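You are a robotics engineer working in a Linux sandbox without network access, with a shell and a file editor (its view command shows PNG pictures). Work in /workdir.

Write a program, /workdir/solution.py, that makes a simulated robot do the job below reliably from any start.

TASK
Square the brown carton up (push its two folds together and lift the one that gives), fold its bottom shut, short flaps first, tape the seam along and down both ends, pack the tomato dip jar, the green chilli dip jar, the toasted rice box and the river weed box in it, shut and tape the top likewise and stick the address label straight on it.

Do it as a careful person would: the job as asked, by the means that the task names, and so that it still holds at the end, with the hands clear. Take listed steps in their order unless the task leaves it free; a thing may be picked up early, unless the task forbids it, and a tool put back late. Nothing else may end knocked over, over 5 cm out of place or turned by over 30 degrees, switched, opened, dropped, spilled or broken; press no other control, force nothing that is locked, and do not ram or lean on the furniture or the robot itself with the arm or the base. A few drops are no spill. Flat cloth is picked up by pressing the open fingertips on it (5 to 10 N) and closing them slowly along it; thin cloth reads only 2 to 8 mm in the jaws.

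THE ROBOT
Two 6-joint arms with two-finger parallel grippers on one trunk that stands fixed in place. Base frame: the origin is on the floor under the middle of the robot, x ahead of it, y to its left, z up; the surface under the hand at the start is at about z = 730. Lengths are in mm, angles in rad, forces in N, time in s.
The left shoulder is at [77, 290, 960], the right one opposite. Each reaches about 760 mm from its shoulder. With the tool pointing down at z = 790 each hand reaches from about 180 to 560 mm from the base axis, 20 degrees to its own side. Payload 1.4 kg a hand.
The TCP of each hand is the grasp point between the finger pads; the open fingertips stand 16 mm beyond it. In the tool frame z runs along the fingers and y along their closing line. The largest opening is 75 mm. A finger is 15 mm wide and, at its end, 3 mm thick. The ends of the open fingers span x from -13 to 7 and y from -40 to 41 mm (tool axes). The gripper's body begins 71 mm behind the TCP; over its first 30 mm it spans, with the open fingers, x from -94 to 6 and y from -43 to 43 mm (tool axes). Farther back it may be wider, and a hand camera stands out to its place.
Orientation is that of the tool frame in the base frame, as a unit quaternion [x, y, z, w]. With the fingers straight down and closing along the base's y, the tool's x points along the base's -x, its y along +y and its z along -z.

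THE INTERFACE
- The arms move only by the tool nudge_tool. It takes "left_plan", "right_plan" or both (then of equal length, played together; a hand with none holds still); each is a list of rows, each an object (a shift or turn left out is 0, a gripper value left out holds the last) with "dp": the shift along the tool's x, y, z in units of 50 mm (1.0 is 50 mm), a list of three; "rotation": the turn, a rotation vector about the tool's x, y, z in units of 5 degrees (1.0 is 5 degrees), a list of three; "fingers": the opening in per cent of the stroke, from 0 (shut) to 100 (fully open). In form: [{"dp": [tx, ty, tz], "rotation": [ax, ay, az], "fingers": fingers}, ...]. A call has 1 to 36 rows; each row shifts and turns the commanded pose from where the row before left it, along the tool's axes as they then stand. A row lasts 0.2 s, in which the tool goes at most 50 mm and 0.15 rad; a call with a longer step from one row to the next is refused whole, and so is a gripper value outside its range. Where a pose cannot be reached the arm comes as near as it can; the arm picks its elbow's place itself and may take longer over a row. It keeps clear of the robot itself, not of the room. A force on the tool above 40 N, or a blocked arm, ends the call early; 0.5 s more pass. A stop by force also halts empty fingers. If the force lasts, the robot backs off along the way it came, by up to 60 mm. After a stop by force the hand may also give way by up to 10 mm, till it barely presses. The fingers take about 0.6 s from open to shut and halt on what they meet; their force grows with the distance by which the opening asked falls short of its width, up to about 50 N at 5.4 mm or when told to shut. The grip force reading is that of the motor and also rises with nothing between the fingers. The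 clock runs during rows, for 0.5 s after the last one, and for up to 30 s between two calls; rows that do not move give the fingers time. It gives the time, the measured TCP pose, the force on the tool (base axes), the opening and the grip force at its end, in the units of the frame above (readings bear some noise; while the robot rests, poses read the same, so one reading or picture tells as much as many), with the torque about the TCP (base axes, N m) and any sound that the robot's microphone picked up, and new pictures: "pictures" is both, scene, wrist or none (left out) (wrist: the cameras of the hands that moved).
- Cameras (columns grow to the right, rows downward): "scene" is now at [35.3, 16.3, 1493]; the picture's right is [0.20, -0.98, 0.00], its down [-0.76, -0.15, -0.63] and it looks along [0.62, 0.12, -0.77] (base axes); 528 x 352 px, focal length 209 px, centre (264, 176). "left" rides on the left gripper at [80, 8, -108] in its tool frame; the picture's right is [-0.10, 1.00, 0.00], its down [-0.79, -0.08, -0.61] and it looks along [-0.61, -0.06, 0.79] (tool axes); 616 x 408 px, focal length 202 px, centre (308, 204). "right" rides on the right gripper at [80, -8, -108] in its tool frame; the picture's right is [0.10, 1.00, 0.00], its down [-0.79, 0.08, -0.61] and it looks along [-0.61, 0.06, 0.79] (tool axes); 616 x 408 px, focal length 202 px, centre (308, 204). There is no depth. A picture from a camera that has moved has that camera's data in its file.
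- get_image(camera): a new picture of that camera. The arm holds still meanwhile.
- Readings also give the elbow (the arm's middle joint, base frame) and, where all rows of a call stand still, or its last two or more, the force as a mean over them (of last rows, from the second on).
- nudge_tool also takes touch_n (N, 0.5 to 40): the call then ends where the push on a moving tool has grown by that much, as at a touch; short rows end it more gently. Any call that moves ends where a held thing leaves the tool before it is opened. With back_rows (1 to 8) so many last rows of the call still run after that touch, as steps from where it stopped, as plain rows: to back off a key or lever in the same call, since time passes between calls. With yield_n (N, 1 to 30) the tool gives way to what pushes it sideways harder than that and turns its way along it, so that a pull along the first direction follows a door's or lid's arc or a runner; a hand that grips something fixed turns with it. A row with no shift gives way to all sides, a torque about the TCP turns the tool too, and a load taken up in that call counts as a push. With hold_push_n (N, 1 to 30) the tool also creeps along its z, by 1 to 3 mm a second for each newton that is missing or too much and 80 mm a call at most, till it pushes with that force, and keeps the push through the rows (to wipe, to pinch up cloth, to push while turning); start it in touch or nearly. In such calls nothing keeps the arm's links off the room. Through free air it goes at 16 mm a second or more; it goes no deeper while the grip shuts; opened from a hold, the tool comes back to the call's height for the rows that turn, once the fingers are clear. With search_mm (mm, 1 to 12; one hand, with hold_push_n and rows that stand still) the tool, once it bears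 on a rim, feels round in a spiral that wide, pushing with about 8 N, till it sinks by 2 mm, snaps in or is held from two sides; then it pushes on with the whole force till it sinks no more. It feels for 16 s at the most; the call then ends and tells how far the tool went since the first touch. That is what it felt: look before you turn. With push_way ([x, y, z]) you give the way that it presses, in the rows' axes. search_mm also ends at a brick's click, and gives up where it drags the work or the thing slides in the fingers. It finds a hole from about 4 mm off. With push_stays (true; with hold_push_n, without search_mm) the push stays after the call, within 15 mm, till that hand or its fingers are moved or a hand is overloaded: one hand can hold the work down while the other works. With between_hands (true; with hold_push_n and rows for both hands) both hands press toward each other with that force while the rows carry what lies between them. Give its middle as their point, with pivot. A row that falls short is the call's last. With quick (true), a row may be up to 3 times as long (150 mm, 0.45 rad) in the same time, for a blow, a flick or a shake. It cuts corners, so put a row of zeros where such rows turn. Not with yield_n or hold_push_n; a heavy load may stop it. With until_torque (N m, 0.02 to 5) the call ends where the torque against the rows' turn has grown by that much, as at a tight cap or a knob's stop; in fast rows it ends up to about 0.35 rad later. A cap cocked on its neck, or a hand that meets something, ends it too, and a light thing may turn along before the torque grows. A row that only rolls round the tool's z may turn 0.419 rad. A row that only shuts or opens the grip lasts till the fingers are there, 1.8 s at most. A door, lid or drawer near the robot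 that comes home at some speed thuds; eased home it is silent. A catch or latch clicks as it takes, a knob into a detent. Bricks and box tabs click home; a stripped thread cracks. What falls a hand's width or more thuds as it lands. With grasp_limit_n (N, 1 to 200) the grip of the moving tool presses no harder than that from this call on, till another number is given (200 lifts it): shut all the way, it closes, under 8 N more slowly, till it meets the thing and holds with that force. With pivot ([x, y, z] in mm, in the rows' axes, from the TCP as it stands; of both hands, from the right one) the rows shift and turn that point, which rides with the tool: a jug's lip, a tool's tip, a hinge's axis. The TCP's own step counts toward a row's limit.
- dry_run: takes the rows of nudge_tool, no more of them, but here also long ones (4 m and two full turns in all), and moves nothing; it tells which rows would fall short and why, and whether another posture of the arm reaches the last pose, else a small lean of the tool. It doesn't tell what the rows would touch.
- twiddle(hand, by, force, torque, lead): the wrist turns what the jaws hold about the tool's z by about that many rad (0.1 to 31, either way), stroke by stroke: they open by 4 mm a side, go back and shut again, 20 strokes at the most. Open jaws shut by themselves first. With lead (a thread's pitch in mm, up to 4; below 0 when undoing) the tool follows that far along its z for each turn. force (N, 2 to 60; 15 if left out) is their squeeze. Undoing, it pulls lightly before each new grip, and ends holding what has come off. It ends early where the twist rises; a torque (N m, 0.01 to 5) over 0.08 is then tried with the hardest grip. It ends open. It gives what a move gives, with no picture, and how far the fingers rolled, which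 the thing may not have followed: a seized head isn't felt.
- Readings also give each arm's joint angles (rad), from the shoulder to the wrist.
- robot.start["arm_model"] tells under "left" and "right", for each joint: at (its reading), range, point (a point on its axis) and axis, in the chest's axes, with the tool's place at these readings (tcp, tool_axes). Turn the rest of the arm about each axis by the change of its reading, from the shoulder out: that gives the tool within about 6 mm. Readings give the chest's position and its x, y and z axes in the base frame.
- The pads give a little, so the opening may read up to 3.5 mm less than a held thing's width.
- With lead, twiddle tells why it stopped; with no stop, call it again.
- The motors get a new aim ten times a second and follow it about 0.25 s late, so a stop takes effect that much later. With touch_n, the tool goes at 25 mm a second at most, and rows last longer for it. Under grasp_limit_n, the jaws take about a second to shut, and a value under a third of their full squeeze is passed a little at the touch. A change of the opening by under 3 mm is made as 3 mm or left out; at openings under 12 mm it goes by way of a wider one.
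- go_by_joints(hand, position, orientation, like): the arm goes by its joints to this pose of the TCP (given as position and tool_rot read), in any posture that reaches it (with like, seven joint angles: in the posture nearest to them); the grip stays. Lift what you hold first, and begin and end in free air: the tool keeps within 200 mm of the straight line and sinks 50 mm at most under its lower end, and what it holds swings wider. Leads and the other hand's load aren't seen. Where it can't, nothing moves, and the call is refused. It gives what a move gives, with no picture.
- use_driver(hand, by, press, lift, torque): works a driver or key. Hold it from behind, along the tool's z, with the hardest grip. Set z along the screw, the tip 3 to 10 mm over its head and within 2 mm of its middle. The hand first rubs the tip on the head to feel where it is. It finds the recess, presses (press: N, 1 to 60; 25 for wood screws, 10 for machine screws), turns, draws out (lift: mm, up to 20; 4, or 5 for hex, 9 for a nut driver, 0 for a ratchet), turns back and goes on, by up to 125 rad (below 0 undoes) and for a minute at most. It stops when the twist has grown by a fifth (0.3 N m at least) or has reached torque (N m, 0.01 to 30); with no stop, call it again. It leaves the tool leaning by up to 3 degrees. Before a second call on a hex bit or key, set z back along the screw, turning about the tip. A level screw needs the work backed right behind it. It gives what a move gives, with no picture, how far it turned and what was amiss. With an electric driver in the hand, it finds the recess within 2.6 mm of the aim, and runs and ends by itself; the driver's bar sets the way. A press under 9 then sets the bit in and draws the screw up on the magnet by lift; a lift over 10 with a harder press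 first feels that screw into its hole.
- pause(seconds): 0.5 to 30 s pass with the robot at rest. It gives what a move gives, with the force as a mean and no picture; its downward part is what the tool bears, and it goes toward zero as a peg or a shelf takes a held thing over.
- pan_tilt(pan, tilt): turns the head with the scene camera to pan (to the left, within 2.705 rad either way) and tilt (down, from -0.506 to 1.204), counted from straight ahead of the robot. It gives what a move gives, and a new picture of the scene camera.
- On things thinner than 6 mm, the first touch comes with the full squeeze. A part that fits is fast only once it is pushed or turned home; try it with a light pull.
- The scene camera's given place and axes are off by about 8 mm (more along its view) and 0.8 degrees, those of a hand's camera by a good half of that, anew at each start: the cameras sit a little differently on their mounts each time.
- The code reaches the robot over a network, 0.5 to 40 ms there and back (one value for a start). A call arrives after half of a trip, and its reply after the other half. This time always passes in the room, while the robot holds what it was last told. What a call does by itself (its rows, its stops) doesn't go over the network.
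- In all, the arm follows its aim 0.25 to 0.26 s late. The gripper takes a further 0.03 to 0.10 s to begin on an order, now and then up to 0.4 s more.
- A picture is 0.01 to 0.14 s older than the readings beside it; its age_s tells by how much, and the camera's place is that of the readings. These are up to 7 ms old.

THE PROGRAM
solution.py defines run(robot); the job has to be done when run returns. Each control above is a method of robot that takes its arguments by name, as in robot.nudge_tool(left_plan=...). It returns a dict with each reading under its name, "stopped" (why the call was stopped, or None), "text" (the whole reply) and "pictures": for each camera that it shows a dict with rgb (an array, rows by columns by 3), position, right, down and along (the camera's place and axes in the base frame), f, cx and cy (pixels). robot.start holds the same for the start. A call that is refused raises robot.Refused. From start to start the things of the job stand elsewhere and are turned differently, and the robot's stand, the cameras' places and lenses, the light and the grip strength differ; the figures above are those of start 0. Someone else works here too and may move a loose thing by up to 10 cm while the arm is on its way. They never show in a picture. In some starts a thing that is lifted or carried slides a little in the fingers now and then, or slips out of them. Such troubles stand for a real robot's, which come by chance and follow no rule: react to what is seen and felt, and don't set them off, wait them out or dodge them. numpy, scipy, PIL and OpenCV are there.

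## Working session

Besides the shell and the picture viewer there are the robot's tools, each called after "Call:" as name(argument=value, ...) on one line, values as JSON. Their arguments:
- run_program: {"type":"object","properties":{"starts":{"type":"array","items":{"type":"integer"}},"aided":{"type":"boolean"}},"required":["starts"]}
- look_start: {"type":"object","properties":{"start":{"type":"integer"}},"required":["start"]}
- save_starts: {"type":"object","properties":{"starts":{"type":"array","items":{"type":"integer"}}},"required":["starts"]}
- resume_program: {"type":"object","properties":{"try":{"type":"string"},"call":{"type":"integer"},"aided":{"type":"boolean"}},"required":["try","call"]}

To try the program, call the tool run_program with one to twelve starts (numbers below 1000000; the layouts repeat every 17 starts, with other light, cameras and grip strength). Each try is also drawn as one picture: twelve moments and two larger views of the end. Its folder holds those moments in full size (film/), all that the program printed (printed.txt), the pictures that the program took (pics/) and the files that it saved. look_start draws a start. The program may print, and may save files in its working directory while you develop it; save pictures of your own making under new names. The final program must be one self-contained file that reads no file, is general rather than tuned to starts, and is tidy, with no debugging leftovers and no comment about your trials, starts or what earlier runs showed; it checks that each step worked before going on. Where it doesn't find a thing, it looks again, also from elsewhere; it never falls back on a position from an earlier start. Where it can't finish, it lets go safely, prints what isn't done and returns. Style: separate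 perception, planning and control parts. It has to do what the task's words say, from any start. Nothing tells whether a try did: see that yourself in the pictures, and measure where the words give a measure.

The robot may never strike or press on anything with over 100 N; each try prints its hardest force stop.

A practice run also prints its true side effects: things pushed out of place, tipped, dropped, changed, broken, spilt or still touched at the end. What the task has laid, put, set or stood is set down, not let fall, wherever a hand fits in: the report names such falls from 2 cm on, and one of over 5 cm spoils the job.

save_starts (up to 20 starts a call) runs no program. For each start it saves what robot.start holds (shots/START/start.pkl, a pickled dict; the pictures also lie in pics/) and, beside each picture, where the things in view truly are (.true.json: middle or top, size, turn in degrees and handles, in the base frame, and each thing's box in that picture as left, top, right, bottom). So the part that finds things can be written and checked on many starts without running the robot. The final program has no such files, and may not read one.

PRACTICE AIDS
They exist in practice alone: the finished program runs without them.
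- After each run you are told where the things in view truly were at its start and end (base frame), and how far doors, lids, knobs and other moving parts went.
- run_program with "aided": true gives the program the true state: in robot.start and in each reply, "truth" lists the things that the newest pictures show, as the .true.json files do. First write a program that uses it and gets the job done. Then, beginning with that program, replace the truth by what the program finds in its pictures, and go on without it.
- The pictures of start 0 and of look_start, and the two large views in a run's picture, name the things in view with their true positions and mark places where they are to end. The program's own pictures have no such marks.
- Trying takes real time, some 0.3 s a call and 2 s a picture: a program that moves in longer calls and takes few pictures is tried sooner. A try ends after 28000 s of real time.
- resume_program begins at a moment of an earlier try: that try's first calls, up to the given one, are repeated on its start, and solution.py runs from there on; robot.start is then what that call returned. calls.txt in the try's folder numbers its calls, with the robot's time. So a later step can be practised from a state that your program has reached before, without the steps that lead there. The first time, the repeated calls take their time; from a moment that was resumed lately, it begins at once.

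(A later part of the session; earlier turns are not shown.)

```bash
cd /workdir && wc -l src/*.py && cat x.py && cat src/62_closing.py
```

```text
   627 src/10_geometry.py
   336 src/20_perception.py
   139 src/25_finding.py
   206 src/30_planning.py
   427 src/35_plans.py
    95 src/36_closing.py
   123 src/37_taping.py
    56 src/38_packing.py
    33 src/39_label.py
   260 src/40_control.py
   147 src/45_eyes.py
   160 src/50_hands.py
   319 src/60_job.py
   141 src/62_closing.py
    95 src/63_taping.py
    40 src/64_packing.py
    71 src/65_label.py
    74 src/70_run.py
  3349 total
TRIES=3

    # ---------------------------------------------------------------- folding an end shut

    def fold_flaps(self, end):
        """Fold the short flaps in, then crease the long ones over them.

        The right flap is bent so far that it stays down. The left one is held down till a long flap covers it."""
        near, far = Carton.long_walls(end)
        self.keep_in_place(end)
        if self.carton.flaps[far, end] < 20 or self.carton.flaps["left", end] < 66:
            self.fold_short_flaps(far, end)
        self.crease_flap(far, end)
        self.crease_flap(near, end)

    def fold_short_flaps(self, far, end):
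        plan = self.plan
        self.crease_flap("left", end)
        self.crease_flap("right", end)
        hold = self.take_flap(far, end, plan.flap_turn)
        if self.carton.flaps["right", end] < 72:
            self.leave_flap(self.push_flap("right", end, plan.OVERBENT, (52, 44)))
        fold = self.push_flap("left", end, plan.HELD_DOWN, (-30, -38))
        self.turn_flap(hold, far, end, plan.TUCKED)
        self.leave_flap(fold, 85)
        self.park(self.right)
        self.turn_flap(hold, far, end, plan.TURNED)
        self.let_flap_go(hold, far, end, Carton.rest_after(plan.TURNED))

    def crease_flap(self, wall, end):
        """Take a flap down by its edge. A push from straight above neither slides the carton nor shears it."""
        key, arm = (wall, end), self.right

        def plan(carton):
            touch = self.plan.crease(*key)
            return touch, lambda carton: {arm: Go(touch.pose(carton.flap(*key), 15 * Z), 0)}

        def along_arc(angles, weight):
            return [Go(touch.pose(carton.flap(*key, angle)), push=-weight(angle) * Z, at=touch.tip) for angle in angles]

        for least in (44, 34, 34, 34, 34):
            if self.carton.flaps[key] > least:
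                return
            carton, touch = self.approach("carton", plan, spread=Carton.LOOSE)
            start, rest = carton.flaps[key], Carton.rest_after(self.plan.CREASED)
            if start < -9:
                self.right_flap(*key)
                continue
            weight = lambda angle: np.interp(angle - start, (0, 30), (1 if start < 10 else 0.35, 1)) * carton.wall(wall)[1] / 26
            self.move(arm, [touch.pose(carton.flap(*key)), *along_arc([start], weight)], speed=50)
            for angles in np.split(np.linspace(start, self.plan.CREASED, 10)[1:], 3):
                self.move(arm, along_arc(angles, weight), speed=14)
                if norm(arm.lag) > 20:
                    raise Trouble(f"the fingers came off the {wall} flap")
            back = along_arc(np.linspace(self.plan.CREASED, rest, 5)[1:], lambda angle: (angle - rest) / 14)
            self.move(arm, [*back, touch.pose(carton.flap(*key, rest), 30 * Z)], speed=70)
            self.locate(self.world.put(carton.folded({key: rest})), arm, spread=Carton.LOOSE)
        raise Trouble(f"the {wall} flap could not be creased")

    def push_flap(self, wall, end, target, alongs):
        """Push a creased flap further with the right hand, while the left one holds the carton and bears that push."""
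        key, arm, holder = (wall, end), self.right, self.left

        def plan(carton):
            fold = self.plan.fold(*key, target, alongs)
            return fold, lambda carton: {arm: Go(fold.pose(carton, carton.flaps[key], 15), 0)}

        start, fold = self.approach("carton", plan, spread=Carton.LOOSE)
        angle, held, extra = start.flaps[key], holder.pose.p, 0.0
        self.move(arm, fold.pose(start, angle), speed=60)
        for _ in range(20):
            goal = min(angle + (13 if angle < 100 else 10), target + 5)
            pose, way = fold.pose(self.carton, goal), start.flap(*key, (angle + 2 * goal) / 3).R[:, 2]
            push = way * np.clip(Carton.bending_force(goal, start.flaps[key]) + extra, 0, 12)
            self.bear({arm: Go(pose, push=push),
                       holder: Go(push=-push * (1, 1, 0) - 3.5 * Z, at=holder.goal.local(pose.p) / 2)}, speed=25)
            carton = start.at(start.pose.moved((holder.pose.p - held) * (1, 1, 0)))
            angle = carton.pushed_to(*key, arm.pose)
            self.world.put(carton.folded({key: angle}))
            extra += 0.3 * np.radians(goal - angle) * 60 / arm.lead_of(way, FINGERTIP)
            if angle > target - 1.5:
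                return fold
        raise Trouble(f"the {wall} flap did not go down")

    def leave_flap(self, fold, rest=None):
        """Let a pushed flap come back to where it rests, and lift the fingers off it."""
        key, carton = (fold.wall, fold.end), self.carton
        rest = rest or Carton.rest_after(carton.flaps[key])
        way = [Go(fold.pose(carton, angle), push=0 * Z) for angle in np.linspace(carton.flaps[key], rest, 4)]
        self.move_all({self.right: way + [fold.pose(carton, rest, 40)], self.left: Go(push=-3.5 * Z, at=0 * Z)}, speed=80)
        self.world.put(carton.folded({key: rest}))

    def take_flap(self, wall, end, choice):
        """Grip a flap with the hold that a choice gives for it."""
        def plan(carton):
            hold = choice(wall, end)
            return hold, lambda carton: {hold.arm: Go(hold.hover(carton.flap(wall, end)), hold.opening)}

        carton, hold = self.approach("carton", plan, spread=Carton.LOOSE)
        self.move(hold.arm, carton.flap(wall, end) * hold.pose, speed=80)
        self.grip_card(hold)
        return hold

    def right_flap(self, wall, end):
        """Bend back a flap that leans outward."""
        hold = self.take_flap(wall, end, self.plan.righting)
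        self.turn_flap(hold, wall, end, self.plan.RIGHTED)
        self.let_flap_go(hold, wall, end, 0)
        self.locate(self.carton, hold.arm, spread=Carton.LOOSE)

    def turn_flap(self, hold, wall, end, angle, weight=4.5):
        """Turn a gripped flap about its hinge, with some weight on it to keep the carton in place."""
        carton, now = self.carton, self.carton.gripped_at(wall, end, hold.arm.goal)
        grip = carton.flap(wall, end, now).inverse() * hold.arm.goal
        self.move(hold.arm, [Go(carton.flap(wall, end, step) * grip, push=-weight * Z, at=0 * Z)
                             for step in np.linspace(now, angle, 5)[1:]], speed=40, spin=0.22)
        self.world.put(carton.folded({(wall, end): angle}))

    def let_flap_go(self, hold, wall, end, rest):
        self.turn_flap(hold, wall, end, rest, 0.0)
        self.release(Hold(hold.arm, hold.pose, 24, hold.way_in))

    def shut_flaps(self, stroke):
        """Press both long flaps down with the left hand's open fingers, and keep them down."""
        end = stroke.end

        def plan(carton):
            touch = self.plan.shutting(stroke)
            return touch, lambda carton: {self.left: Go(touch.pose(carton.seam(end), 75 * Z), 75)}

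        carton, touch = self.approach("carton", plan, spread=Carton.LOOSE)
        arm, seam, opening = self.left, carton.seam(end), 75
        for _ in range(16):
            height = seam.local(arm.pose(touch.tip))[2]
            if height < 9:
                self.bear({arm: Go(touch.pose(seam), 24, self.plan.holding(0 * Z), touch.tip)}, speed=70)
                self.world.put(carton.folded({(wall, end): 90 for wall in Carton.HINGE}))
                return touch
            opening = min(opening, np.interp(height, (4, 14, 24, 32, 38), (24, 32, 46, 60, 75)))
            push = arm.push + 0.9 * arm.error(touch.tip)
            self.move(arm, Go(touch.pose(seam, (height - 14) * Z), opening, push * min(1, 10.5 / norm(push)), touch.tip), speed=70)
        raise Trouble("the long flaps did not go down")
```

```bash
cd /workdir && cat src/36_closing.py && cat lr.sh
```

```text
class Fold:
    """Shut fingertips on the face of a short flap, at some place along its hinge."""
    TIP = FINGER[:4].mean(0)

    def __init__(self, wall, end, along, R):
        self.wall, self.end, self.along, self.R = wall, end, along, R

    def pose(self, carton, angle, gap=0):
        """The tool's pose with the flap at an angle."""
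        flap = carton.flap(self.wall, self.end, angle)
        depth = (apply(np.swapaxes(self.R, -1, -2), flap.R[:, 2]) @ (FINGER[:4] - self.TIP).T).max(-1)
        place = np.broadcast_arrays(self.along, np.interp(angle, (90, 135), (55, 64)), -Carton.CARD / 2 - depth - gap)
        return tip_pose(flap(np.stack(place, -1)), self.R, self.TIP)


class ClosingPlanner(Planner):
    """Plans the folding and the taping of the carton's upper end."""
    RIGHTED, CREASED, HELD_DOWN, OVERBENT, TUCKED, TURNED = 20.0, 92.0, 97.0, 146.0, 48.0, 69.0

    def leftward(self, wall, end):
        """The sign of the way to the left along a long flap."""
        carton = self.world["carton"]
        return -np.sign(carton.flap(wall, end).R[:, 0] @ carton.pose.R[:, 0])

    def flap_aims(self, wall, end, alongs):
        """Places along a flap, which count away from the robot or to the right, with tool turns and their costs."""
        carton = self.world["carton"]
        along, pitch, swing, roll = grid(alongs, range(-6, 43, 6), range(-36, 37, 6), range(-120, 121, 15))
        flap, away = carton.flap(wall, end, 0), carton.flap(Carton.long_walls(end)[0], end, 0).R[:, 2]
        R = down(heading(flap.p - self.right.model.chain.base), pitch) @ rx(swing) @ rz(roll)
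        cost = 0.5 * (1 + R[:, 2, 2]) + np.abs(roll) / 900 + np.abs(along - alongs[0]) / 100
        return np.sign(flap.R[:, 0] @ (away + carton.pose.R[:, 0])) * along, R, cost

    def bent_demand(self, wall, end, angle, poses):
        """The right hand's fingers may touch a flap at an angle, and nothing else. Short flaps give way under a long one."""
        covered = {(short, end): 135 for short in ("left", "right") if wall in Carton.long_walls(end)}
        carton = self.world["carton"].folded({(wall, end): angle, **covered})
        panels = {key: panel.placed(carton.pose) for key, panel in carton.panels().items()}
        space = self.space(self.right, 0, skip=[carton.name], other=self.left.balls() if self.left.busy else None)
        space.near = [panels.pop((wall, end))]
        space.solids += panels.values()
        return Demand(space, [poses], 10, 0.2)

    def crease(self, wall, end):
        """The flat end of the right fingertips across the edge of a flap, which they take down by weight alone."""
        carton = self.world["carton"]
        along, R, cost = self.flap_aims(wall, end, (30, 50, 70, 85) if wall in Carton.long_walls(end) else (0,))
        inward = carton.flap(wall, end, 0).R[:, 2]
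        cost += 2 * (R[:, :, 1] @ inward) ** 2 + 6 * R[:, 2, 0] ** 2
        touch = Touch(np.column_stack([along, 0 * along + Carton.FLAP, 0 * along - Carton.CARD / 2]), R, Fold.TIP)
        demands = [self.bent_demand(wall, end, angle, touch.pose(carton.flap(wall, end, angle)))
                   for angle in np.linspace(carton.flaps[wall, end], self.CREASED, 4)]
        row = choose(f"crease the {wall} flap", demands, cost)
        return Touch(touch.point[row], R[row], touch.tip)

    def fold(self, wall, end, target, alongs):
        """How the right hand pushes a creased flap further. If it is to hold it, it leaves room for turning the far flap."""
        carton, far = self.world["carton"], Carton.long_walls(end)[1]
        along, R, cost = self.flap_aims(wall, end, alongs)
        folds = Fold(wall, end, along, R)
        demands = [self.bent_demand(wall, end, angle, folds.pose(carton, angle))
                   for angle in np.linspace(carton.flaps[wall, end], target, 5)]
        for angle in (20, self.TUCKED) * (target == self.HELD_DOWN):
            turned = carton.folded({(far, end): angle})
            space = Space(self.right.model, 0, [turned.panels()[far, end].placed(carton.pose)],
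                          other=self.left.balls([turned.flap(far, end) * self.left.holds[1].pose]))
            demands.append(Demand(space, [folds.pose(carton, target)], 10, 0.2))
        row = choose(f"fold the {wall} flap", demands, cost)
        return Fold(wall, end, along[row], R[row])

    def righting(self, wall, end):
        """A hold on a flap that leans outward, by which to bend it back."""
        carton, options = self.world["carton"], []
        along, slant, flip = grid((-40, -20, 0, 20, 40), range(-70, 71, 10), (0, 180))
        grips = self.flap_grips(along, slant, flip, 58)
        way = [carton.flap(wall, end, angle) * grips for angle in (None, 0, self.RIGHTED)]
        for arm in (self.left, self.right):
            space = self.space(arm, 24, skip=[carton.name], other=None)
            space.solids += [panel.placed(carton.pose) for key, panel in carton.panels().items() if key != (wall, end)]
            demands = [Demand(self.space(arm, 40, other=None), [way[0].backed(65), way[0]], 6, 0.15),
                       Demand(space, way + [way[1].backed(65)], 10, 0.15)]
            options += [(score, Hold(arm, grips[row], 40, 65)) for row, score in ranked(demands, np.abs(along) / 200 + np.abs(slant) / 500)]
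        return best_of(options, f"bend the {wall} flap back")[0]

    def flap_turn(self, wall, end):
        """The left hand's hold on the left end of a long flap, by which it turns the flap down."""
        carton = self.world["carton"].folded({("left", end): 60})
        slant, flip = grid(range(60, 91, 5), (0, 180))
        grips = self.flap_grips(self.leftward(wall, end) * 91, -self.leftward(wall, end) * slant, flip, 47)
        way = [carton.flap(wall, end, angle) * grips for angle in (None, 42, self.TURNED)]
        demands = [Demand(self.space(self.left, 30, put=[carton], other=None), [way[0].backed(55), way[0]], 6, 0.15),
                   Demand(self.space(self.left, 20, skip=[carton.name], other=None), way + [way[1].backed(55)], 10, 0.15)]
        return Hold(self.left, grips[choose("turn a long flap down", demands, np.abs(slant - 85) / 60)], 30, 55)
# lr.sh RUN : marks and troubles of each start of a run
for d in runs/$1_start*; do echo "$d: $(grep -E '\] (==|!!)|STOP|>> heard: [^rs]' $d/log.txt | sed -E 's/ [a-z_<>]+:[0-9]+//g; s/Trouble//; s/^\[([0-9]+)\] == (.*)/\2@\1/' | cut -c1-130 | tr '\n' ' ')"; done
```

```bash
cd /workdir && cat src/40_control.py src/50_hands.py
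```

```text
# ======================================================================
# Control
# ======================================================================

class Arm:
    """One arm's state: what it was told, and where it truly is."""

    def __init__(self, name, start):
        self.name = name
        chain = Chain(name, start["arm_model"][name])
        reading = self.reading(start)
        self.model = ArmModel(chain, reading.inverse() * View(name, start["pictures"][name]).given)
        self.read(start)
        self.fingers = 100 * min(1, self.width / 75)
        self.load, self.held, self.holds = (0.0, np.zeros(3)), None, None
        self.forget_command()

    def reading(self, reply):
        rotation = Rotation.from_quat(reply[self.name + "_tool_rot"]).as_matrix()
        return Pose(reply[self.name + "_position"], rotation)

    def read(self, reply):
        chain = self.model.chain
        q = np.array(reply[self.name + "_joint angles"])[chain.JOINTS]
        self.read_pose = self.reading(reply)
        self.q_read = q + np.clip(chain.inverse(self.read_pose)[0] - q, -0.001, 0.001)
        self.force = np.array(reply[self.name + "_ft_force"], float)
        self.width = reply[self.name + "_grip_width"]

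    def forget_command(self):
        """Take the arm's present place for its command."""
        self.command, self.q_command = self.read_pose, self.q_read
        self.q_goal = self.model.true_joints(self.q_read)
        self.lead, self.push = np.zeros(6), np.zeros(3)
        self.trim, self.adrift, self.told_fingers = np.zeros(6), True, None

    def take(self, thing, hold):
        """Note that the hand holds a thing, both being where they are now."""
        hold.pose = thing.pose.inverse() * self.pose
        self.holds, self.held = (thing, hold), thing.balls(self.pose)
        self.load = (thing.WEIGHT, hold.pose.local(thing.BALANCE))

    def unload(self):
        """Note that the held thing's weight rests on something else."""
        self.load, self.trim = (0.0, np.zeros(3)), np.zeros(6)

    @property
    def lost_hold(self):
        return self.holds is not None and abs(self.width - self.holds[0].GIRTH) > 10

    def carrying(self, q):
        """How far the joints must lead to bear what the hand holds."""
        weight, at = self.load
        return self.model.lead(q, weight * Z, at) if weight else 0

    @property
    def q_flexed(self):
        """The read joints, with the links' flex under the present load."""
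        model = self.model
        load = (self.q_command - self.q_read) * model.STIFFNESS
        load -= np.clip(load, -0.04 * model.STIFFNESS ** 0.6, 0.04 * model.STIFFNESS ** 0.6)
        return self.q_read + model.sag(self.q_read) - load * model.FLEX

    @property
    def q(self):
        return self.q_flexed + self.model.calibration[:6]

    @property
    def pose(self):
        return self.model.forward(self.q)

    @property
    def goal(self):
        return self.model.forward(self.q_goal)

    @property
    def busy(self):
        return self.holds is not None or bool(self.push.any())

    @property
    def opening(self):
        """The opening that the fingers have, or will have."""
        return max(self.width, 0.75 * self.fingers)

    def balls(self, poses=None, opening=None):
        """The balls that fill the arm at its goal, or at each of some poses."""
        q = self.q_goal if poses is None else self.model.inverse(Pose.stack(poses))[0]
        return body_balls(self.model, q, self.opening if opening is None else opening, self.held)

    def error(self, at=FINGERTIP):
        """The force that would bring a point of the tool to its goal."""
        return self.model.stiffness(self.q, at) @ (self.goal(at) - self.pose(at))

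    def lead_of(self, push, at):
        """How far the command must lead the tool to exert a force."""
        return norm(np.linalg.solve(self.model.stiffness(self.q, at), push))

    @property
    def lag(self):
        """From where the tool is to where it should be."""
        return self.goal.p - self.pose.p


class Go:
    """A waypoint: a pose or joint angles, the opening in mm, and a force to exert."""

    def __init__(self, to=None, opening=None, push=None, at=FINGERTIP):
        self.to, self.opening, self.push, self.at = to, opening, push, at


class Rig:
    """Moves the arms in true coordinates and takes calibrated pictures."""

    def __init__(self, robot):
        self.robot = robot
        self.left, self.right = Arm("left", robot.start), Arm("right", robot.start)
        self.arms = {"left": self.left, "right": self.right}
        self.calibration = Calibration({name: arm.model for name, arm in self.arms.items()})
        self.balances = {name: View(name, picture).balance() for name, picture in robot.start["pictures"].items()}
        self.heard = ""

    def call(self, control, **arguments):
        try:
            reply = getattr(self.robot, control)(**arguments)
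        except self.robot.Refused as refusal:
            raise Trouble(f"the robot refused a call: {refusal}") from None
        if "left_position" in reply:
            for arm in self.arms.values():
                arm.read(reply)
        self.heard += "".join(line for line in reply["text"].splitlines() if line.startswith("heard"))
        return reply

    def look(self, camera):
        view = View(camera, self.call("get_image", camera=camera)["pictures"][camera])
        if camera in self.arms:
            view.q, view.opening = self.arms[camera].q_flexed, self.arms[camera].width
        view.pose = self.calibration.camera(view)
        view.cast, view.table_level = self.balances[camera]
        view.blockers = np.vstack([np.column_stack(body_balls(arm.model, arm.q, arm.width, arm.held))
                                   for arm in self.arms.values()])
        return view

    def move(self, left=None, right=None, speed=150, spin=0.6, rest=0, **options):
        """Lead one or both arms through waypoints together."""
        ways = {arm: way if isinstance(way, list) else [way]
                for arm, way in ((self.left, left), (self.right, right)) if way is not None}
        steps = {arm: [(arm.q_goal, arm.lead, arm.fingers)] for arm in ways}
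        for i in range(max(map(len, ways.values()))):
            legs = {arm: way[i] if i < len(way) else Go() for arm, way in ways.items()}
            legs = {arm: leg if isinstance(leg, Go) else Go(leg) for arm, leg in legs.items()}
            count = max(self.rows_needed(arm, steps[arm][-1], leg, speed / 5, spin / 5)
                        for arm, leg in legs.items())
            for arm, leg in legs.items():
                steps[arm] += self.interpolate(arm, steps[arm][-1], leg, count)
                arm.push = arm.push if leg.push is None else leg.push
        steps = {arm: rows[1:] + rows[-1:] * rest for arm, rows in steps.items()}
        for first in range(0, len(next(iter(steps.values()))), 36):
            self.play({arm: rows[first:first + 36] for arm, rows in steps.items()}, options)

    @staticmethod
    def lead_for(arm, q, leg, lead):
        if leg.push is None:
            return lead
        lead = arm.model.lead(q, leg.push, leg.at)
        return lead / np.maximum(1, arm.model.strain(lead))

    @staticmethod
    def joints_along(arm, q, leg, parts):
        if leg.to is None:
            return np.tile(q, (len(parts), 1))
        if isinstance(leg.to, np.ndarray):
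            return q + (leg.to - q) * parts[:, None]
        joints, margin = arm.model.inverse(arm.model.forward(q).towards(leg.to, parts))
        if margin[parts > 0].min() < -0.08:
            raise Trouble(f"the {arm.name} hand cannot reach a place")
        return joints

    def rows_needed(self, arm, before, leg, shift, angle):
        q, lead, _ = before
        parts = np.linspace(0, 1, 9)
        joints = self.joints_along(arm, q, leg, parts)
        joints = joints + lead + (self.lead_for(arm, joints, leg, lead) - lead) * parts[:, None]
        poses = arm.model.forward(joints)
        length, turned = 8 * np.max(poses[:-1].gap(poses[1:]), 1)
        swing = 8 * np.abs(np.diff(joints, axis=0)).max()
        return max(1, int(np.ceil(max(length / shift, turned / angle, swing / 0.25) - 1e-6)))

    def interpolate(self, arm, before, leg, count):
        q, lead, fingers = before
        if leg.opening is not None:
            fingers = float(np.clip(leg.opening / 0.75, 0, 100))
        parts = np.arange(1, count + 1) / count
        joints = self.joints_along(arm, q, leg, parts)
        leads = lead + (self.lead_for(arm, joints, leg, lead) - lead) * parts[:, None]
        return [(q, lead, fingers) for q, lead in zip(joints, leads)]

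    def play(self, steps, options):
        plans, ends = {}, {}
        for arm, rows in steps.items():
            plan, command, fingers, chain = [], arm.command, arm.told_fingers, arm.model.chain
            for q, lead, opening in rows:
                q_command = np.clip(arm.model.read_joints(q) + lead + arm.carrying(q) + arm.trim,
                                    chain.low + 0.003, chain.high - 0.003)
                pose = chain.forward(q_command)
                length, angle = command.gap(pose)
                pose = command.towards(pose, min(1, 49 / (length + 1e-6), 0.148 / (angle + 1e-6)))
                step = command.inverse() * pose
                plan.append({"dp": (step.p / 50).tolist(),
                             "rotation": (np.degrees(log_rot(step.R)) / 5).tolist()})
                if opening != fingers:
                    plan[-1]["fingers"] = fingers = opening
                command = pose
            plans[arm.name + "_plan"], ends[arm] = plan, (command, q_command, *rows[-1])
        reply = self.call("nudge_tool", **plans, **options)
        stopped = reply["stopped"] or ("out of reach" if "out of reach" in reply["text"] else None)
        for arm, end in ends.items():
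            arm.command, arm.q_command, arm.q_goal, arm.lead, arm.fingers = end
            arm.told_fingers = arm.fingers
            if stopped:
                arm.forget_command()
        if stopped:
            raise Trouble(f"a move ended early: {stopped}")

    def anchor(self, arm):
        """In free air, give the command as an absolute pose: stops and limits make it drift."""
        arm.trim, arm.adrift = np.zeros(6), False
        arm.q_command = arm.model.read_joints(arm.q_goal) + arm.carrying(arm.q_goal)
        arm.command = arm.model.chain.forward(arm.q_command)
        reply = self.call("go_by_joints", hand=arm.name, position=arm.command.p.tolist(),
                          orientation=Rotation.from_matrix(arm.command.R).as_quat().tolist(),
                          like=np.insert(arm.q_command, 2, 0).tolist())
        if reply["stopped"]:
            arm.forget_command()
            raise Trouble(f"a move ended early: {reply['stopped']}")

    def settle(self, *arms, within=1.0, tries=3):
        """In free air, make up for friction and load till the tools are at their goals."""
        for _ in range(tries):
            late = [arm for arm in arms if np.linalg.norm(arm.lag) > within]
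            if not late:
                return
            for arm in late:
                arm.trim = np.clip(arm.trim + 0.9 * (arm.q_goal - arm.q), -0.2, 0.2)
            self.move(**{arm.name: Go() for arm in late})

    def bear(self, speed=120, **legs):
        """Move tools that rest on something and change their forces, in steps that the robot allows."""
        arms = {self.arms[name]: leg for name, leg in legs.items()}
        before = {arm: (arm.goal, arm.push) for arm in arms}
        steps = max(arm.lead_of(leg.push - arm.push, leg.at) / (26 if arm.lead_of(leg.push, leg.at) < 70 else 13)
                    for arm, leg in arms.items())
        for part in np.linspace(0, 1, 2 + int(steps))[1:]:
            self.move(speed=speed, **{arm.name: Go(arms[arm].to and pose.towards(arms[arm].to, part), arms[arm].opening,
                                                   push + (arms[arm].push - push) * part, arms[arm].at)
                                      for arm, (pose, push) in before.items()})

    def grip(self, arm, opening, **options):
        self.move(**{arm.name: Go(opening=opening)}, rest=1, **options)


class Hands:
    """The moves that all steps are made of."""

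    def __init__(self, rig):
        self.rig, self.left, self.right = rig, rig.left, rig.right
        self.world, self.origins = World(), {}
        self.eyes, self.plan = Eyes(rig, self.world), LabellingPlanner(self.world, rig.left, rig.right)

    def move(self, arm, way, **options):
        self.rig.move(**{arm.name: way}, **options)

    def move_all(self, ways, **options):
        self.rig.move(**{arm.name: way for arm, way in ways.items()}, **options)

    def bear(self, legs, **options):
        self.rig.bear(**{arm.name: leg for arm, leg in legs.items()}, **options)

    def go(self, arm, to, opening=None, **room):
        """Take a hand through free air to a pose or a posture."""
        q = to if isinstance(to, np.ndarray) else arm.model.inverse(to)[0]
        widest = arm.opening if opening is None else max(opening, arm.opening)
        if np.abs(q - arm.q_goal).max() < 0.01 and opening is None:
            return
        space = self.plan.space(arm, widest, **room)
        if arm.held is None:
            space.held = np.vstack([hand_balls(part * widest)[:FINGER_BALLS] for part in (0, 0.5)])
        way = [Go(posture, opening) for posture in space.route(arm.q_goal, q)]
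        if opening is not None and opening < widest - 3:
            first = way[0].to
            way.insert(0, Go(arm.q_goal + (first - arm.q_goal) * 50 / max(50, arm.goal.gap(arm.model.forward(first))[0])))
        self.move(arm, way, speed=230, spin=0.7)
        if arm.adrift or np.abs(arm.q_goal - arm.q + arm.trim).max() > 0.02 or arm.trim.any():
            self.rig.anchor(arm)
        if opening == 0:
            self.check_empty(arm)

    def check_empty(self, arm):
        """Make sure that fingers which were told to shut have caught nothing."""
        before = np.inf
        while 1.5 < arm.width < before - 1:
            before = arm.width
            self.rig.move(**{arm.name: Go()}, rest=2)
        if arm.width > 1.5:
            self.rig.grip(arm, arm.width + 20)
            raise Trouble(f"the {arm.name} fingers shut on something")

    def park(self, *arms):
        for arm in arms:
            self.go(arm, Planner.PARKS[arm.name])

    def locate(self, thing, *arms, **options):
        """A thing as it is now. If it is not seen, the hands make way and then look for it themselves."""
        seen = self.eyes.find(thing, *arms, **options)
        idle = [arm for arm in (self.right, self.left) if not arm.busy]
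        if not seen and idle:
            self.park(*idle)
            seen = self.eyes.find(thing, **options)
        for arm in idle * (not seen):
            for q in self.plan.lookouts(arm, thing.pose.p, 2, (220, 380), 30):
                self.go(arm, q)
                seen = seen or self.eyes.find(thing, arm, **options)
            self.park(arm)
            if seen:
                break
        if not seen:
            raise Trouble(f"the {thing.name} was not found")
        return seen

    def approach(self, name, plan, **options):
        """Bring hands to their places before a thing, anew if it is then seen elsewhere.

        The plan takes the thing and gives what was chosen, and a function that gives for
        the thing a waypoint for each hand. Returns the thing and what was chosen."""
        for _ in range(4):
            thing = self.world[name]
            chosen, hover = plan(thing)
            legs = hover(thing)
            self.park(*[arm for arm in (self.left, self.right) if arm is not next(iter(legs)) and not arm.busy])
            for arm, leg in legs.items():
                self.go(arm, leg.to, leg.opening)
            goals = [arm.q_goal for arm in legs]
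            seen = self.locate(thing, *legs, **options)
            length, angle = thing.pose.gap(seen.pose)
            if length < 14 and angle < 0.14:
                for (arm, leg), q in zip(hover(seen).items(), goals):
                    if arm.q_goal is not q:
                        self.go(arm, leg.to, leg.opening)
                self.move_all(hover(seen), speed=80)
                self.rig.settle(*legs)
                return seen, chosen
        raise Trouble(f"the {name} does not stay in its place")

    def drag(self, start, goal, touches, force):
        """Press fingertips on a thing that they hover over, and lead its frame from a start to a goal."""
        def legs(frame, height, pushes):
            return {arm.name: Go(touch.pose(frame, height * Z), push=pushes[arm], at=touch.tip) for arm, touch in touches.items()}
        weight = {arm: -force * Z for arm in touches}
        self.rig.move(**legs(start, 0, {arm: 0 * Z for arm in touches}), speed=50)
        self.rig.bear(**legs(start, 0, weight))
        count = 1 + int(max(norm(goal(touch.point) - start(touch.point)) for touch in touches.values()) / 30)
        frames = [slide(start, goal, part) for part in np.linspace(0, 1, count + 1)]
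        friction = dict.fromkeys(touches, 0.4 * force)
        for before, after in zip(frames, frames[1:]):
            ways = {arm: unit(after(touch.point) - before(touch.point) + 1e-6 * X) for arm, touch in touches.items()}
            self.rig.move(**legs(after, 0, {arm: weight[arm] + friction[arm] * ways[arm] for arm in touches}), speed=80)
            for arm, touch in touches.items():
                friction[arm] = np.clip(friction[arm] + 0.7 * arm.error(touch.tip) @ ways[arm], 0, force)
        self.rig.bear(**{arm.name: Go(arm.pose, push=0 * Z, at=touch.tip) for arm, touch in touches.items()})
        self.move_all({arm: arm.goal.moved(30 * Z) for arm in touches})

    def grasp(self, thing, hold):
        """Close in on a thing that the hand hovers before, and grip it."""
        arm, pose = hold.arm, thing.pose * hold.pose
        self.move(arm, pose.backed(20), speed=110)
        self.rig.settle(arm, within=1.5, tries=1)
        self.move(arm, pose, speed=60)
        self.rig.grip(arm, 0, grasp_limit_n=thing.SQUEEZE)

    def pick(self, thing, hold):
        arm = hold.arm
        self.grasp(thing, hold)
        if abs(arm.width - thing.GIRTH) > 8:
            self.release(hold)
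            raise Trouble(f"the grip missed the {thing.name}")
        arm.take(thing, Hold(arm, hold.pose, min(hold.opening, 64), hold.way_in))
        self.origins[thing.name] = self.world.things.pop(thing.name).pose
        self.move(arm, arm.pose.moved(30 * Z), speed=80)

    def set_down(self, arm, goal, height=30):
        """Carry what a hand holds to a pose and let it go there."""
        thing, hold = arm.holds
        pose = goal * hold.settled(0.5)
        self.go(arm, pose.moved(height * Z))
        self.rig.settle(arm, within=1.5)
        self.move(arm, pose.moved(-3 * Z), speed=50)
        arm.unload()
        self.move(arm, pose)
        self.release(hold)
        return self.world.put(thing.at(goal))

    def lift_off(self, arm, touch):
        """Ease a pressing fingertip and raise it."""
        self.bear({arm: Go(arm.pose, push=0 * Z, at=touch.tip)})
        self.move(arm, arm.goal.moved(30 * Z))

    def release(self, hold):
        arm = hold.arm
        self.rig.grip(arm, hold.opening)
        arm.holds = arm.held = None
        arm.unload()
        self.move(arm, arm.goal.backed(hold.way_in), speed=110)

    def grip_card(self, hold):
        self.rig.grip(hold.arm, 0, grasp_limit_n=Carton.SQUEEZE)
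        if not 1.0 < hold.arm.width < 6:
            self.release(hold)
            raise Trouble("the grip missed the flap")
        hold.arm.holds = (self.world["carton"], hold)
```

```bash
cd /workdir && ./lr.sh 119; cat devh.py
```

```text
runs/119_start18: survey@57 square@218 up1@274 [364] !! fold1 ('the fingers came off the back flap') [403] !! fold1 ('the fingers came off the front flap') [441] !! fold1 ('the fingers came off the front flap') 
runs/119_start20: survey@63 square@223 up1@280 [369] !! fold1 ('the fingers came off the back flap') [408] !! fold1 ('the fingers came off the back flap') fold1@471 tape1@607 up2@653 tomato@689 chilli@749 rice@804 weed@859 [938] !! fold2 ('the fingers came off the front flap') [977] !! fold2 ('the fingers came off the back flap') fold2@999 tape2@1123 stuck@1163 label@1230 
runs/119_start21: survey@57 square@252 up1@319 [422] !! fold1 ('the fingers came off the front flap') fold1@460 tape1@597 up2@659 tomato@694 chilli@730 [730] !! rice ('no way was found to pack the toasted rice box') rice@770 weed@820 [898] !! fold2 ('the fingers came off the front flap') fold2@936 [1059] !! tape2 ('the tape on the top has a gap') [1180] !! tape2 ('the tape on the top has a gap') [1303] !! tape2 ('the tape on the top has a gap') 
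runs/119_start25: survey@54 square@192 up1@263 [288] !! fold1 ('the fingers came off the right flap') [332] !! fold1 ('the grip missed the flap') [357] !! fold1 ('the grip missed the flap') 
runs/119_start26: survey@58 square@198 up1@230 [307] !! fold1 ('the fingers came off the back flap') [345] !! fold1 ('the fingers came off the back flap') [397] !! fold1 ('the fingers came off the front flap') 
runs/119_start29: survey@57 square@198 up1@235 [321] !! fold1 ('the fingers came off the back flap') fold1@359 [471] !! tape1 ('a move ended early: out of reach') [482] !! tape1 KeyError('tape gun') tape1@641 up2@686 tomato@743 chilli@801 rice@857 weed@913 fold2@1019 [1133] !! tape2 ('the top did not stay shut') tape2@1263 stuck@1301 label@1368 
runs/119_start31: survey@56 square@215 up1@269 [368] !! fold1 ('the fingers came off the front flap') fold1@390 tape1@551 up2@596 tomato@634 chilli@687 rice@739 weed@795 fold2@901 tape2@1026 stuck@1063 label@1130 
runs/119_start32: survey@54 square@180 [192] !! up1 ('the grip missed the flap') [212] !! up1 ('the grip missed the flap') [235]    STOP stopped in row 1 (left hand): the arm was blocked; the commanded pose is now the measured one [235] !! up1 ('a move ended early: stopped in row 1 (left hand): the arm was blocked; the commanded pose is now the measured one') 


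# ---------------------------------------------------------------- dev only
import pickle, os, sys, time, traceback
np.set_printoptions(precision=1, suppress=True, linewidth=200)
KEEP = ("command", "q_command", "q_goal", "lead", "push", "trim", "fingers", "load", "held", "holds", "adrift", "told_fingers", "read_pose", "q_read", "force", "width")
LOG, ARMS = [], {}


def plain(o):
    if isinstance(o, Arm): return ("Arm", o.name)
    if isinstance(o, Pose): return ("Pose", o.p.copy(), o.R.copy())
    if isinstance(o, dict): return {k: plain(v) for k, v in o.items()}
    if isinstance(o, (list, tuple)): return type(o)(plain(v) for v in o)
    if hasattr(o, "__dict__") and type(o).__name__ in globals(): return ("Obj", type(o).__name__, plain(vars(o)))
    return copy.deepcopy(o)


def unplain(o):
    if isinstance(o, tuple) and o and isinstance(o[0], str):
        if o[0] == "Arm": return ARMS[o[1]]
        if o[0] == "Pose": return Pose(o[1], o[2])
        if o[0] == "Obj":
            x = object.__new__(globals()[o[1]]); vars(x).update(unplain(o[2])); return x
    if isinstance(o, dict): return {k: unplain(v) for k, v in o.items()}
    if isinstance(o, (list, tuple)): return type(o)(unplain(v) for v in o)
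    return o


def log(*a): LOG.append(f"[{DevRig.n}] " + " ".join(map(str, a)))
def say(*a): log(*a); print(LOG[-1])


def describe(t):
    if t is None: return "None"
    o = f"{t.name[:6]} {t.pose.p.round(0)} yaw {heading(t.pose.R[:, 0]):.0f}"
    if isinstance(t, Carton):
        o += f" Y{(100 * t.pose.R[:, 1]).round(0)} sh {t.shear:.0f} " + " ".join(f"{w[0].upper()}{e[0]}={a:.0f}" for (w, e), a in t.flaps.items() if abs(a) > 2.5)
    return o


def true_carton(seen):
    T = {tuple(k.split()[2:4]): t for k, t in seen.items() if k.startswith("brown carton") and "inside" not in k}
    if len(T) < 3: return None
    c = Carton(Pose(), 90)
    for k, t in T.items():
        if k in c.flaps: c.flaps[k] = t["now"]
        if k[1:] == ("wall",): c.shear = 180 - t["now"] if k[0] == "back" else t["now"]
    P = c.panels(); A = [P[k or ("front", "wall")].pose.p for k in T]; B = [t["centre"] for t in T.values()]
    for k, t in T.items():
        if k in c.flaps: A.append(c.flap(*k).p); B.append(t["pivot"])
    A, B = np.array(A), np.array(B, float)
    R = Rotation.align_vectors(B - B.mean(0), A - A.mean(0))[0].as_matrix()
    return c.at(Pose(B.mean(0) - R @ A.mean(0), R))


class DevRig(Rig):
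    n = 0

    def __init__(self, robot):
        super().__init__(robot); ARMS.update(self.arms); self.views, self.seen = open("views.pkl", "wb"), {}

    def call(self, control, **k):
        r = super().call(control, **k); DevRig.n += 1; self.last = r
        if r.get("truth"): self.seen = {t["name"]: t for t in r["truth"]}
        for l in r["text"].split("\n"):
            if l and not l.startswith(("stopped", "taken", "time", "left_", "right_", "chest", "head", "pictures", "left joints", "right joints", "truth")) and "so far" not in l: log("   >>", l[:200])
        if r.get("stopped"): log("   STOP", r["stopped"][:200])
        return r

    def play(self, steps, options):
        try: super().play(steps, options)
        finally: log("    ", *[f"{a.name[0].upper()} {a.pose(FINGERTIP).round(0)} lag{(a.goal(FINGERTIP) - a.pose(FINGERTIP)).round(0)}" + f" p{a.push.round(0)} F{a.force.round(0)}" * bool(a.push.any()) + f" w{a.width:.1f}" + f" J{np.abs(a.q_command - a.q_read).max():.2f}@{np.abs(a.q_command - a.q_read).argmax()}" * bool(np.abs(a.q_command - a.q_read).max() > .11) for a in steps])

    def look(self, camera):
        v = super().look(camera)
        pickle.dump(plain(dict({k: x for k, x in vars(v).items() if k != "cache"}, n=self.n, truth=self.last.get("truth"))), self.views)
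        return v


class DevJob(Job):
    def __init__(self, robot):
        real, self.snaps = robot.start, {}
        self.S = int(os.getcwd().split("start")[-1].split("/")[0]) if "start" in os.getcwd() else START
        if RESUME:
            self.snaps = pickle.load(open(f"/workdir/runs/{RESUME[0].replace('*', str(self.S))}/snaps.pkl", "rb"))
            robot.start = self.snaps["start"]
        self.snaps["start"] = robot.start
        super().__init__(DevRig(robot)); robot.start = real
        if RESUME:
            s = unplain(self.snaps[RESUME[1]]); DevRig.n = s["n"]
            self.snaps = {k: v for k, v in self.snaps.items() if k == "start" or v["n"] <= s["n"]}
            for h, a in self.rig.arms.items(): vars(a).update(s[h]); a.model.calibration = s["cal"][h]
            self.rig.calibration.scene = s["cal"]["scene"]; vars(self.world).update(s["world"]); vars(self).update(s["job"])
        find = self.eyes.find

        def logged(thing, *arms, **k):
            seen = find(thing, *arms, **k); t = ""
            if isinstance(thing, Carton): t = describe(true_carton(self.rig.seen))
            else: t = [(v["centre"], v["yaw"], v["tilt"]) for n, v in self.rig.seen.items() if n.endswith(thing.name)]
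            log("find", [a.name for a in arms], describe(seen), "| moved", seen and (seen.pose.p - thing.pose.p).round(0), "| TRUE", t)
            return seen
        self.eyes.find = logged

    def mark(self, name, loud=True):
        s = {h: {k: getattr(a, k) for k in KEEP} for h, a in self.rig.arms.items()}
        s.update(n=DevRig.n, cal={"scene": self.rig.calibration.scene, **{h: a.model.calibration for h, a in self.rig.arms.items()}}, world=vars(self.world),
                 job={k: v for k, v in vars(self).items() if k not in ("rig", "left", "right", "world", "eyes", "plan", "snaps", "S", "_names") and not callable(v) or isinstance(v, Pose)})
        self.snaps[name] = plain(s); (say if loud else log)("==", name)

    MARKS = "survey square up1 fold1 tape1 up2 tomato chilli rice weed fold2 tape2 stuck label".split()

    def steps(self):
        steps = super().steps(); self._names = {s[0]: m for s, m in zip(steps, self.MARKS)}
        return steps[self.MARKS.index(RESUME[1]) + 1 if RESUME else 0:self.MARKS.index(STOP) + 1 if STOP else None]

    def persist(self, words, method, *details):
        def logged(*a):
            try: return method(*a)
            except Exception as e:
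                log(traceback.format_exc()) if not isinstance(e, Trouble) else 0
                log("!!", self._names.get(words, words), repr(e)[:150], *[f"{f.name}:{f.lineno}" for f in traceback.extract_tb(e.__traceback__)[1:]])
                if self.attempt + 1 >= TRIES: raise SystemExit
                raise
        done = super().persist(words, logged, *details)
        if done and words in self._names: self.mark(self._names[words], False)
        return done

    def peek(self, tag="", cam="scene"):
        self.rig.look(cam); log(tag, "TRUE", describe(true_carton(self.rig.seen)))

    def save(self):
        pickle.dump(self.snaps, open("snaps.pkl", "wb")); self.rig.views.flush()
        open("log.txt", "w").write("\n".join(LOG) + "\n"); print("calls", DevRig.n)


def _trace(cls, *names):
    for name in names:
        def wrapped(self, *a, _f=getattr(cls, name), _n=name, **k):
            t = time.process_time(); r = _f(self, *a, **k)
            log("plan", _n, f"{time.process_time() - t:.1f}s", brief(r)); return r
        setattr(cls, name, wrapped)


def brief(r):
    if isinstance(r, Pose): return f"<{r.p.round(0)} x{(100 * r.R[:, 0]).round(0)} z{(100 * r.R[:, 2]).round(0)}>"
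    if isinstance(r, Hold): return f"Hold({r.arm.name} {brief(r.pose)} {r.opening})"
    if isinstance(r, Touch): return f"Touch({r.point} z{(100 * r.R[:, 2]).round(0)} x{(100 * r.R[:, 0]).round(0)})"
    if isinstance(r, Fold): return f"Fold({r.wall} {r.along} z{(100 * r.R[:, 2]).round(0)} x{(100 * r.R[:, 0]).round(0)})"
    if isinstance(r, Stroke): return f"Stroke({brief(r.hold)} {r.last[0][2]})"
    if isinstance(r, dict): return " ".join(brief(v) for v in r.values())
    if isinstance(r, (list, tuple)): return " ".join(brief(v) for v in r)
    return str(r)


_trace(ClosingPlanner, "crease", "fold", "flap_turn")
_trace(PackingPlanner, "packing", "staging")
_trace(LabellingPlanner, "label_grip", "dab")
_trace(Eyes, "taped_share", "check_grip")
_trace(TapingPlanner, "stroke", "gun_turn", "steadying", "shutting")
_trace(Planner, *[n for n, f in vars(Planner).items() if callable(f) and not isinstance(f, staticmethod) and n not in
                  ("__init__", "other", "space", "lookouts", "press", "picks", "free_spots", "fold_demands", "squaring_room", "work_room", "pick_demand", "carry", "retreat", "stopovers", "tipping")])


def run(robot):
    j = DevJob(robot)
    try: main(j)
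    except SystemExit:
        print([l for l in LOG if "!!" in l][-1]); j.snaps["fail"] = dict(n=DevRig.n, world=plain(vars(j.world)))
    except Exception as e:
        log(traceback.format_exc()); say("!!", repr(e), *[f"{f.name}:{f.lineno}" for f in traceback.extract_tb(e.__traceback__)[2:]])
        j.snaps["fail"] = dict(n=DevRig.n, world=plain(vars(j.world)))
    finally: j.save()


def main(j): say("undone", j.do())


RESUME = STOP = None
TRIES = 9
START = 1
```

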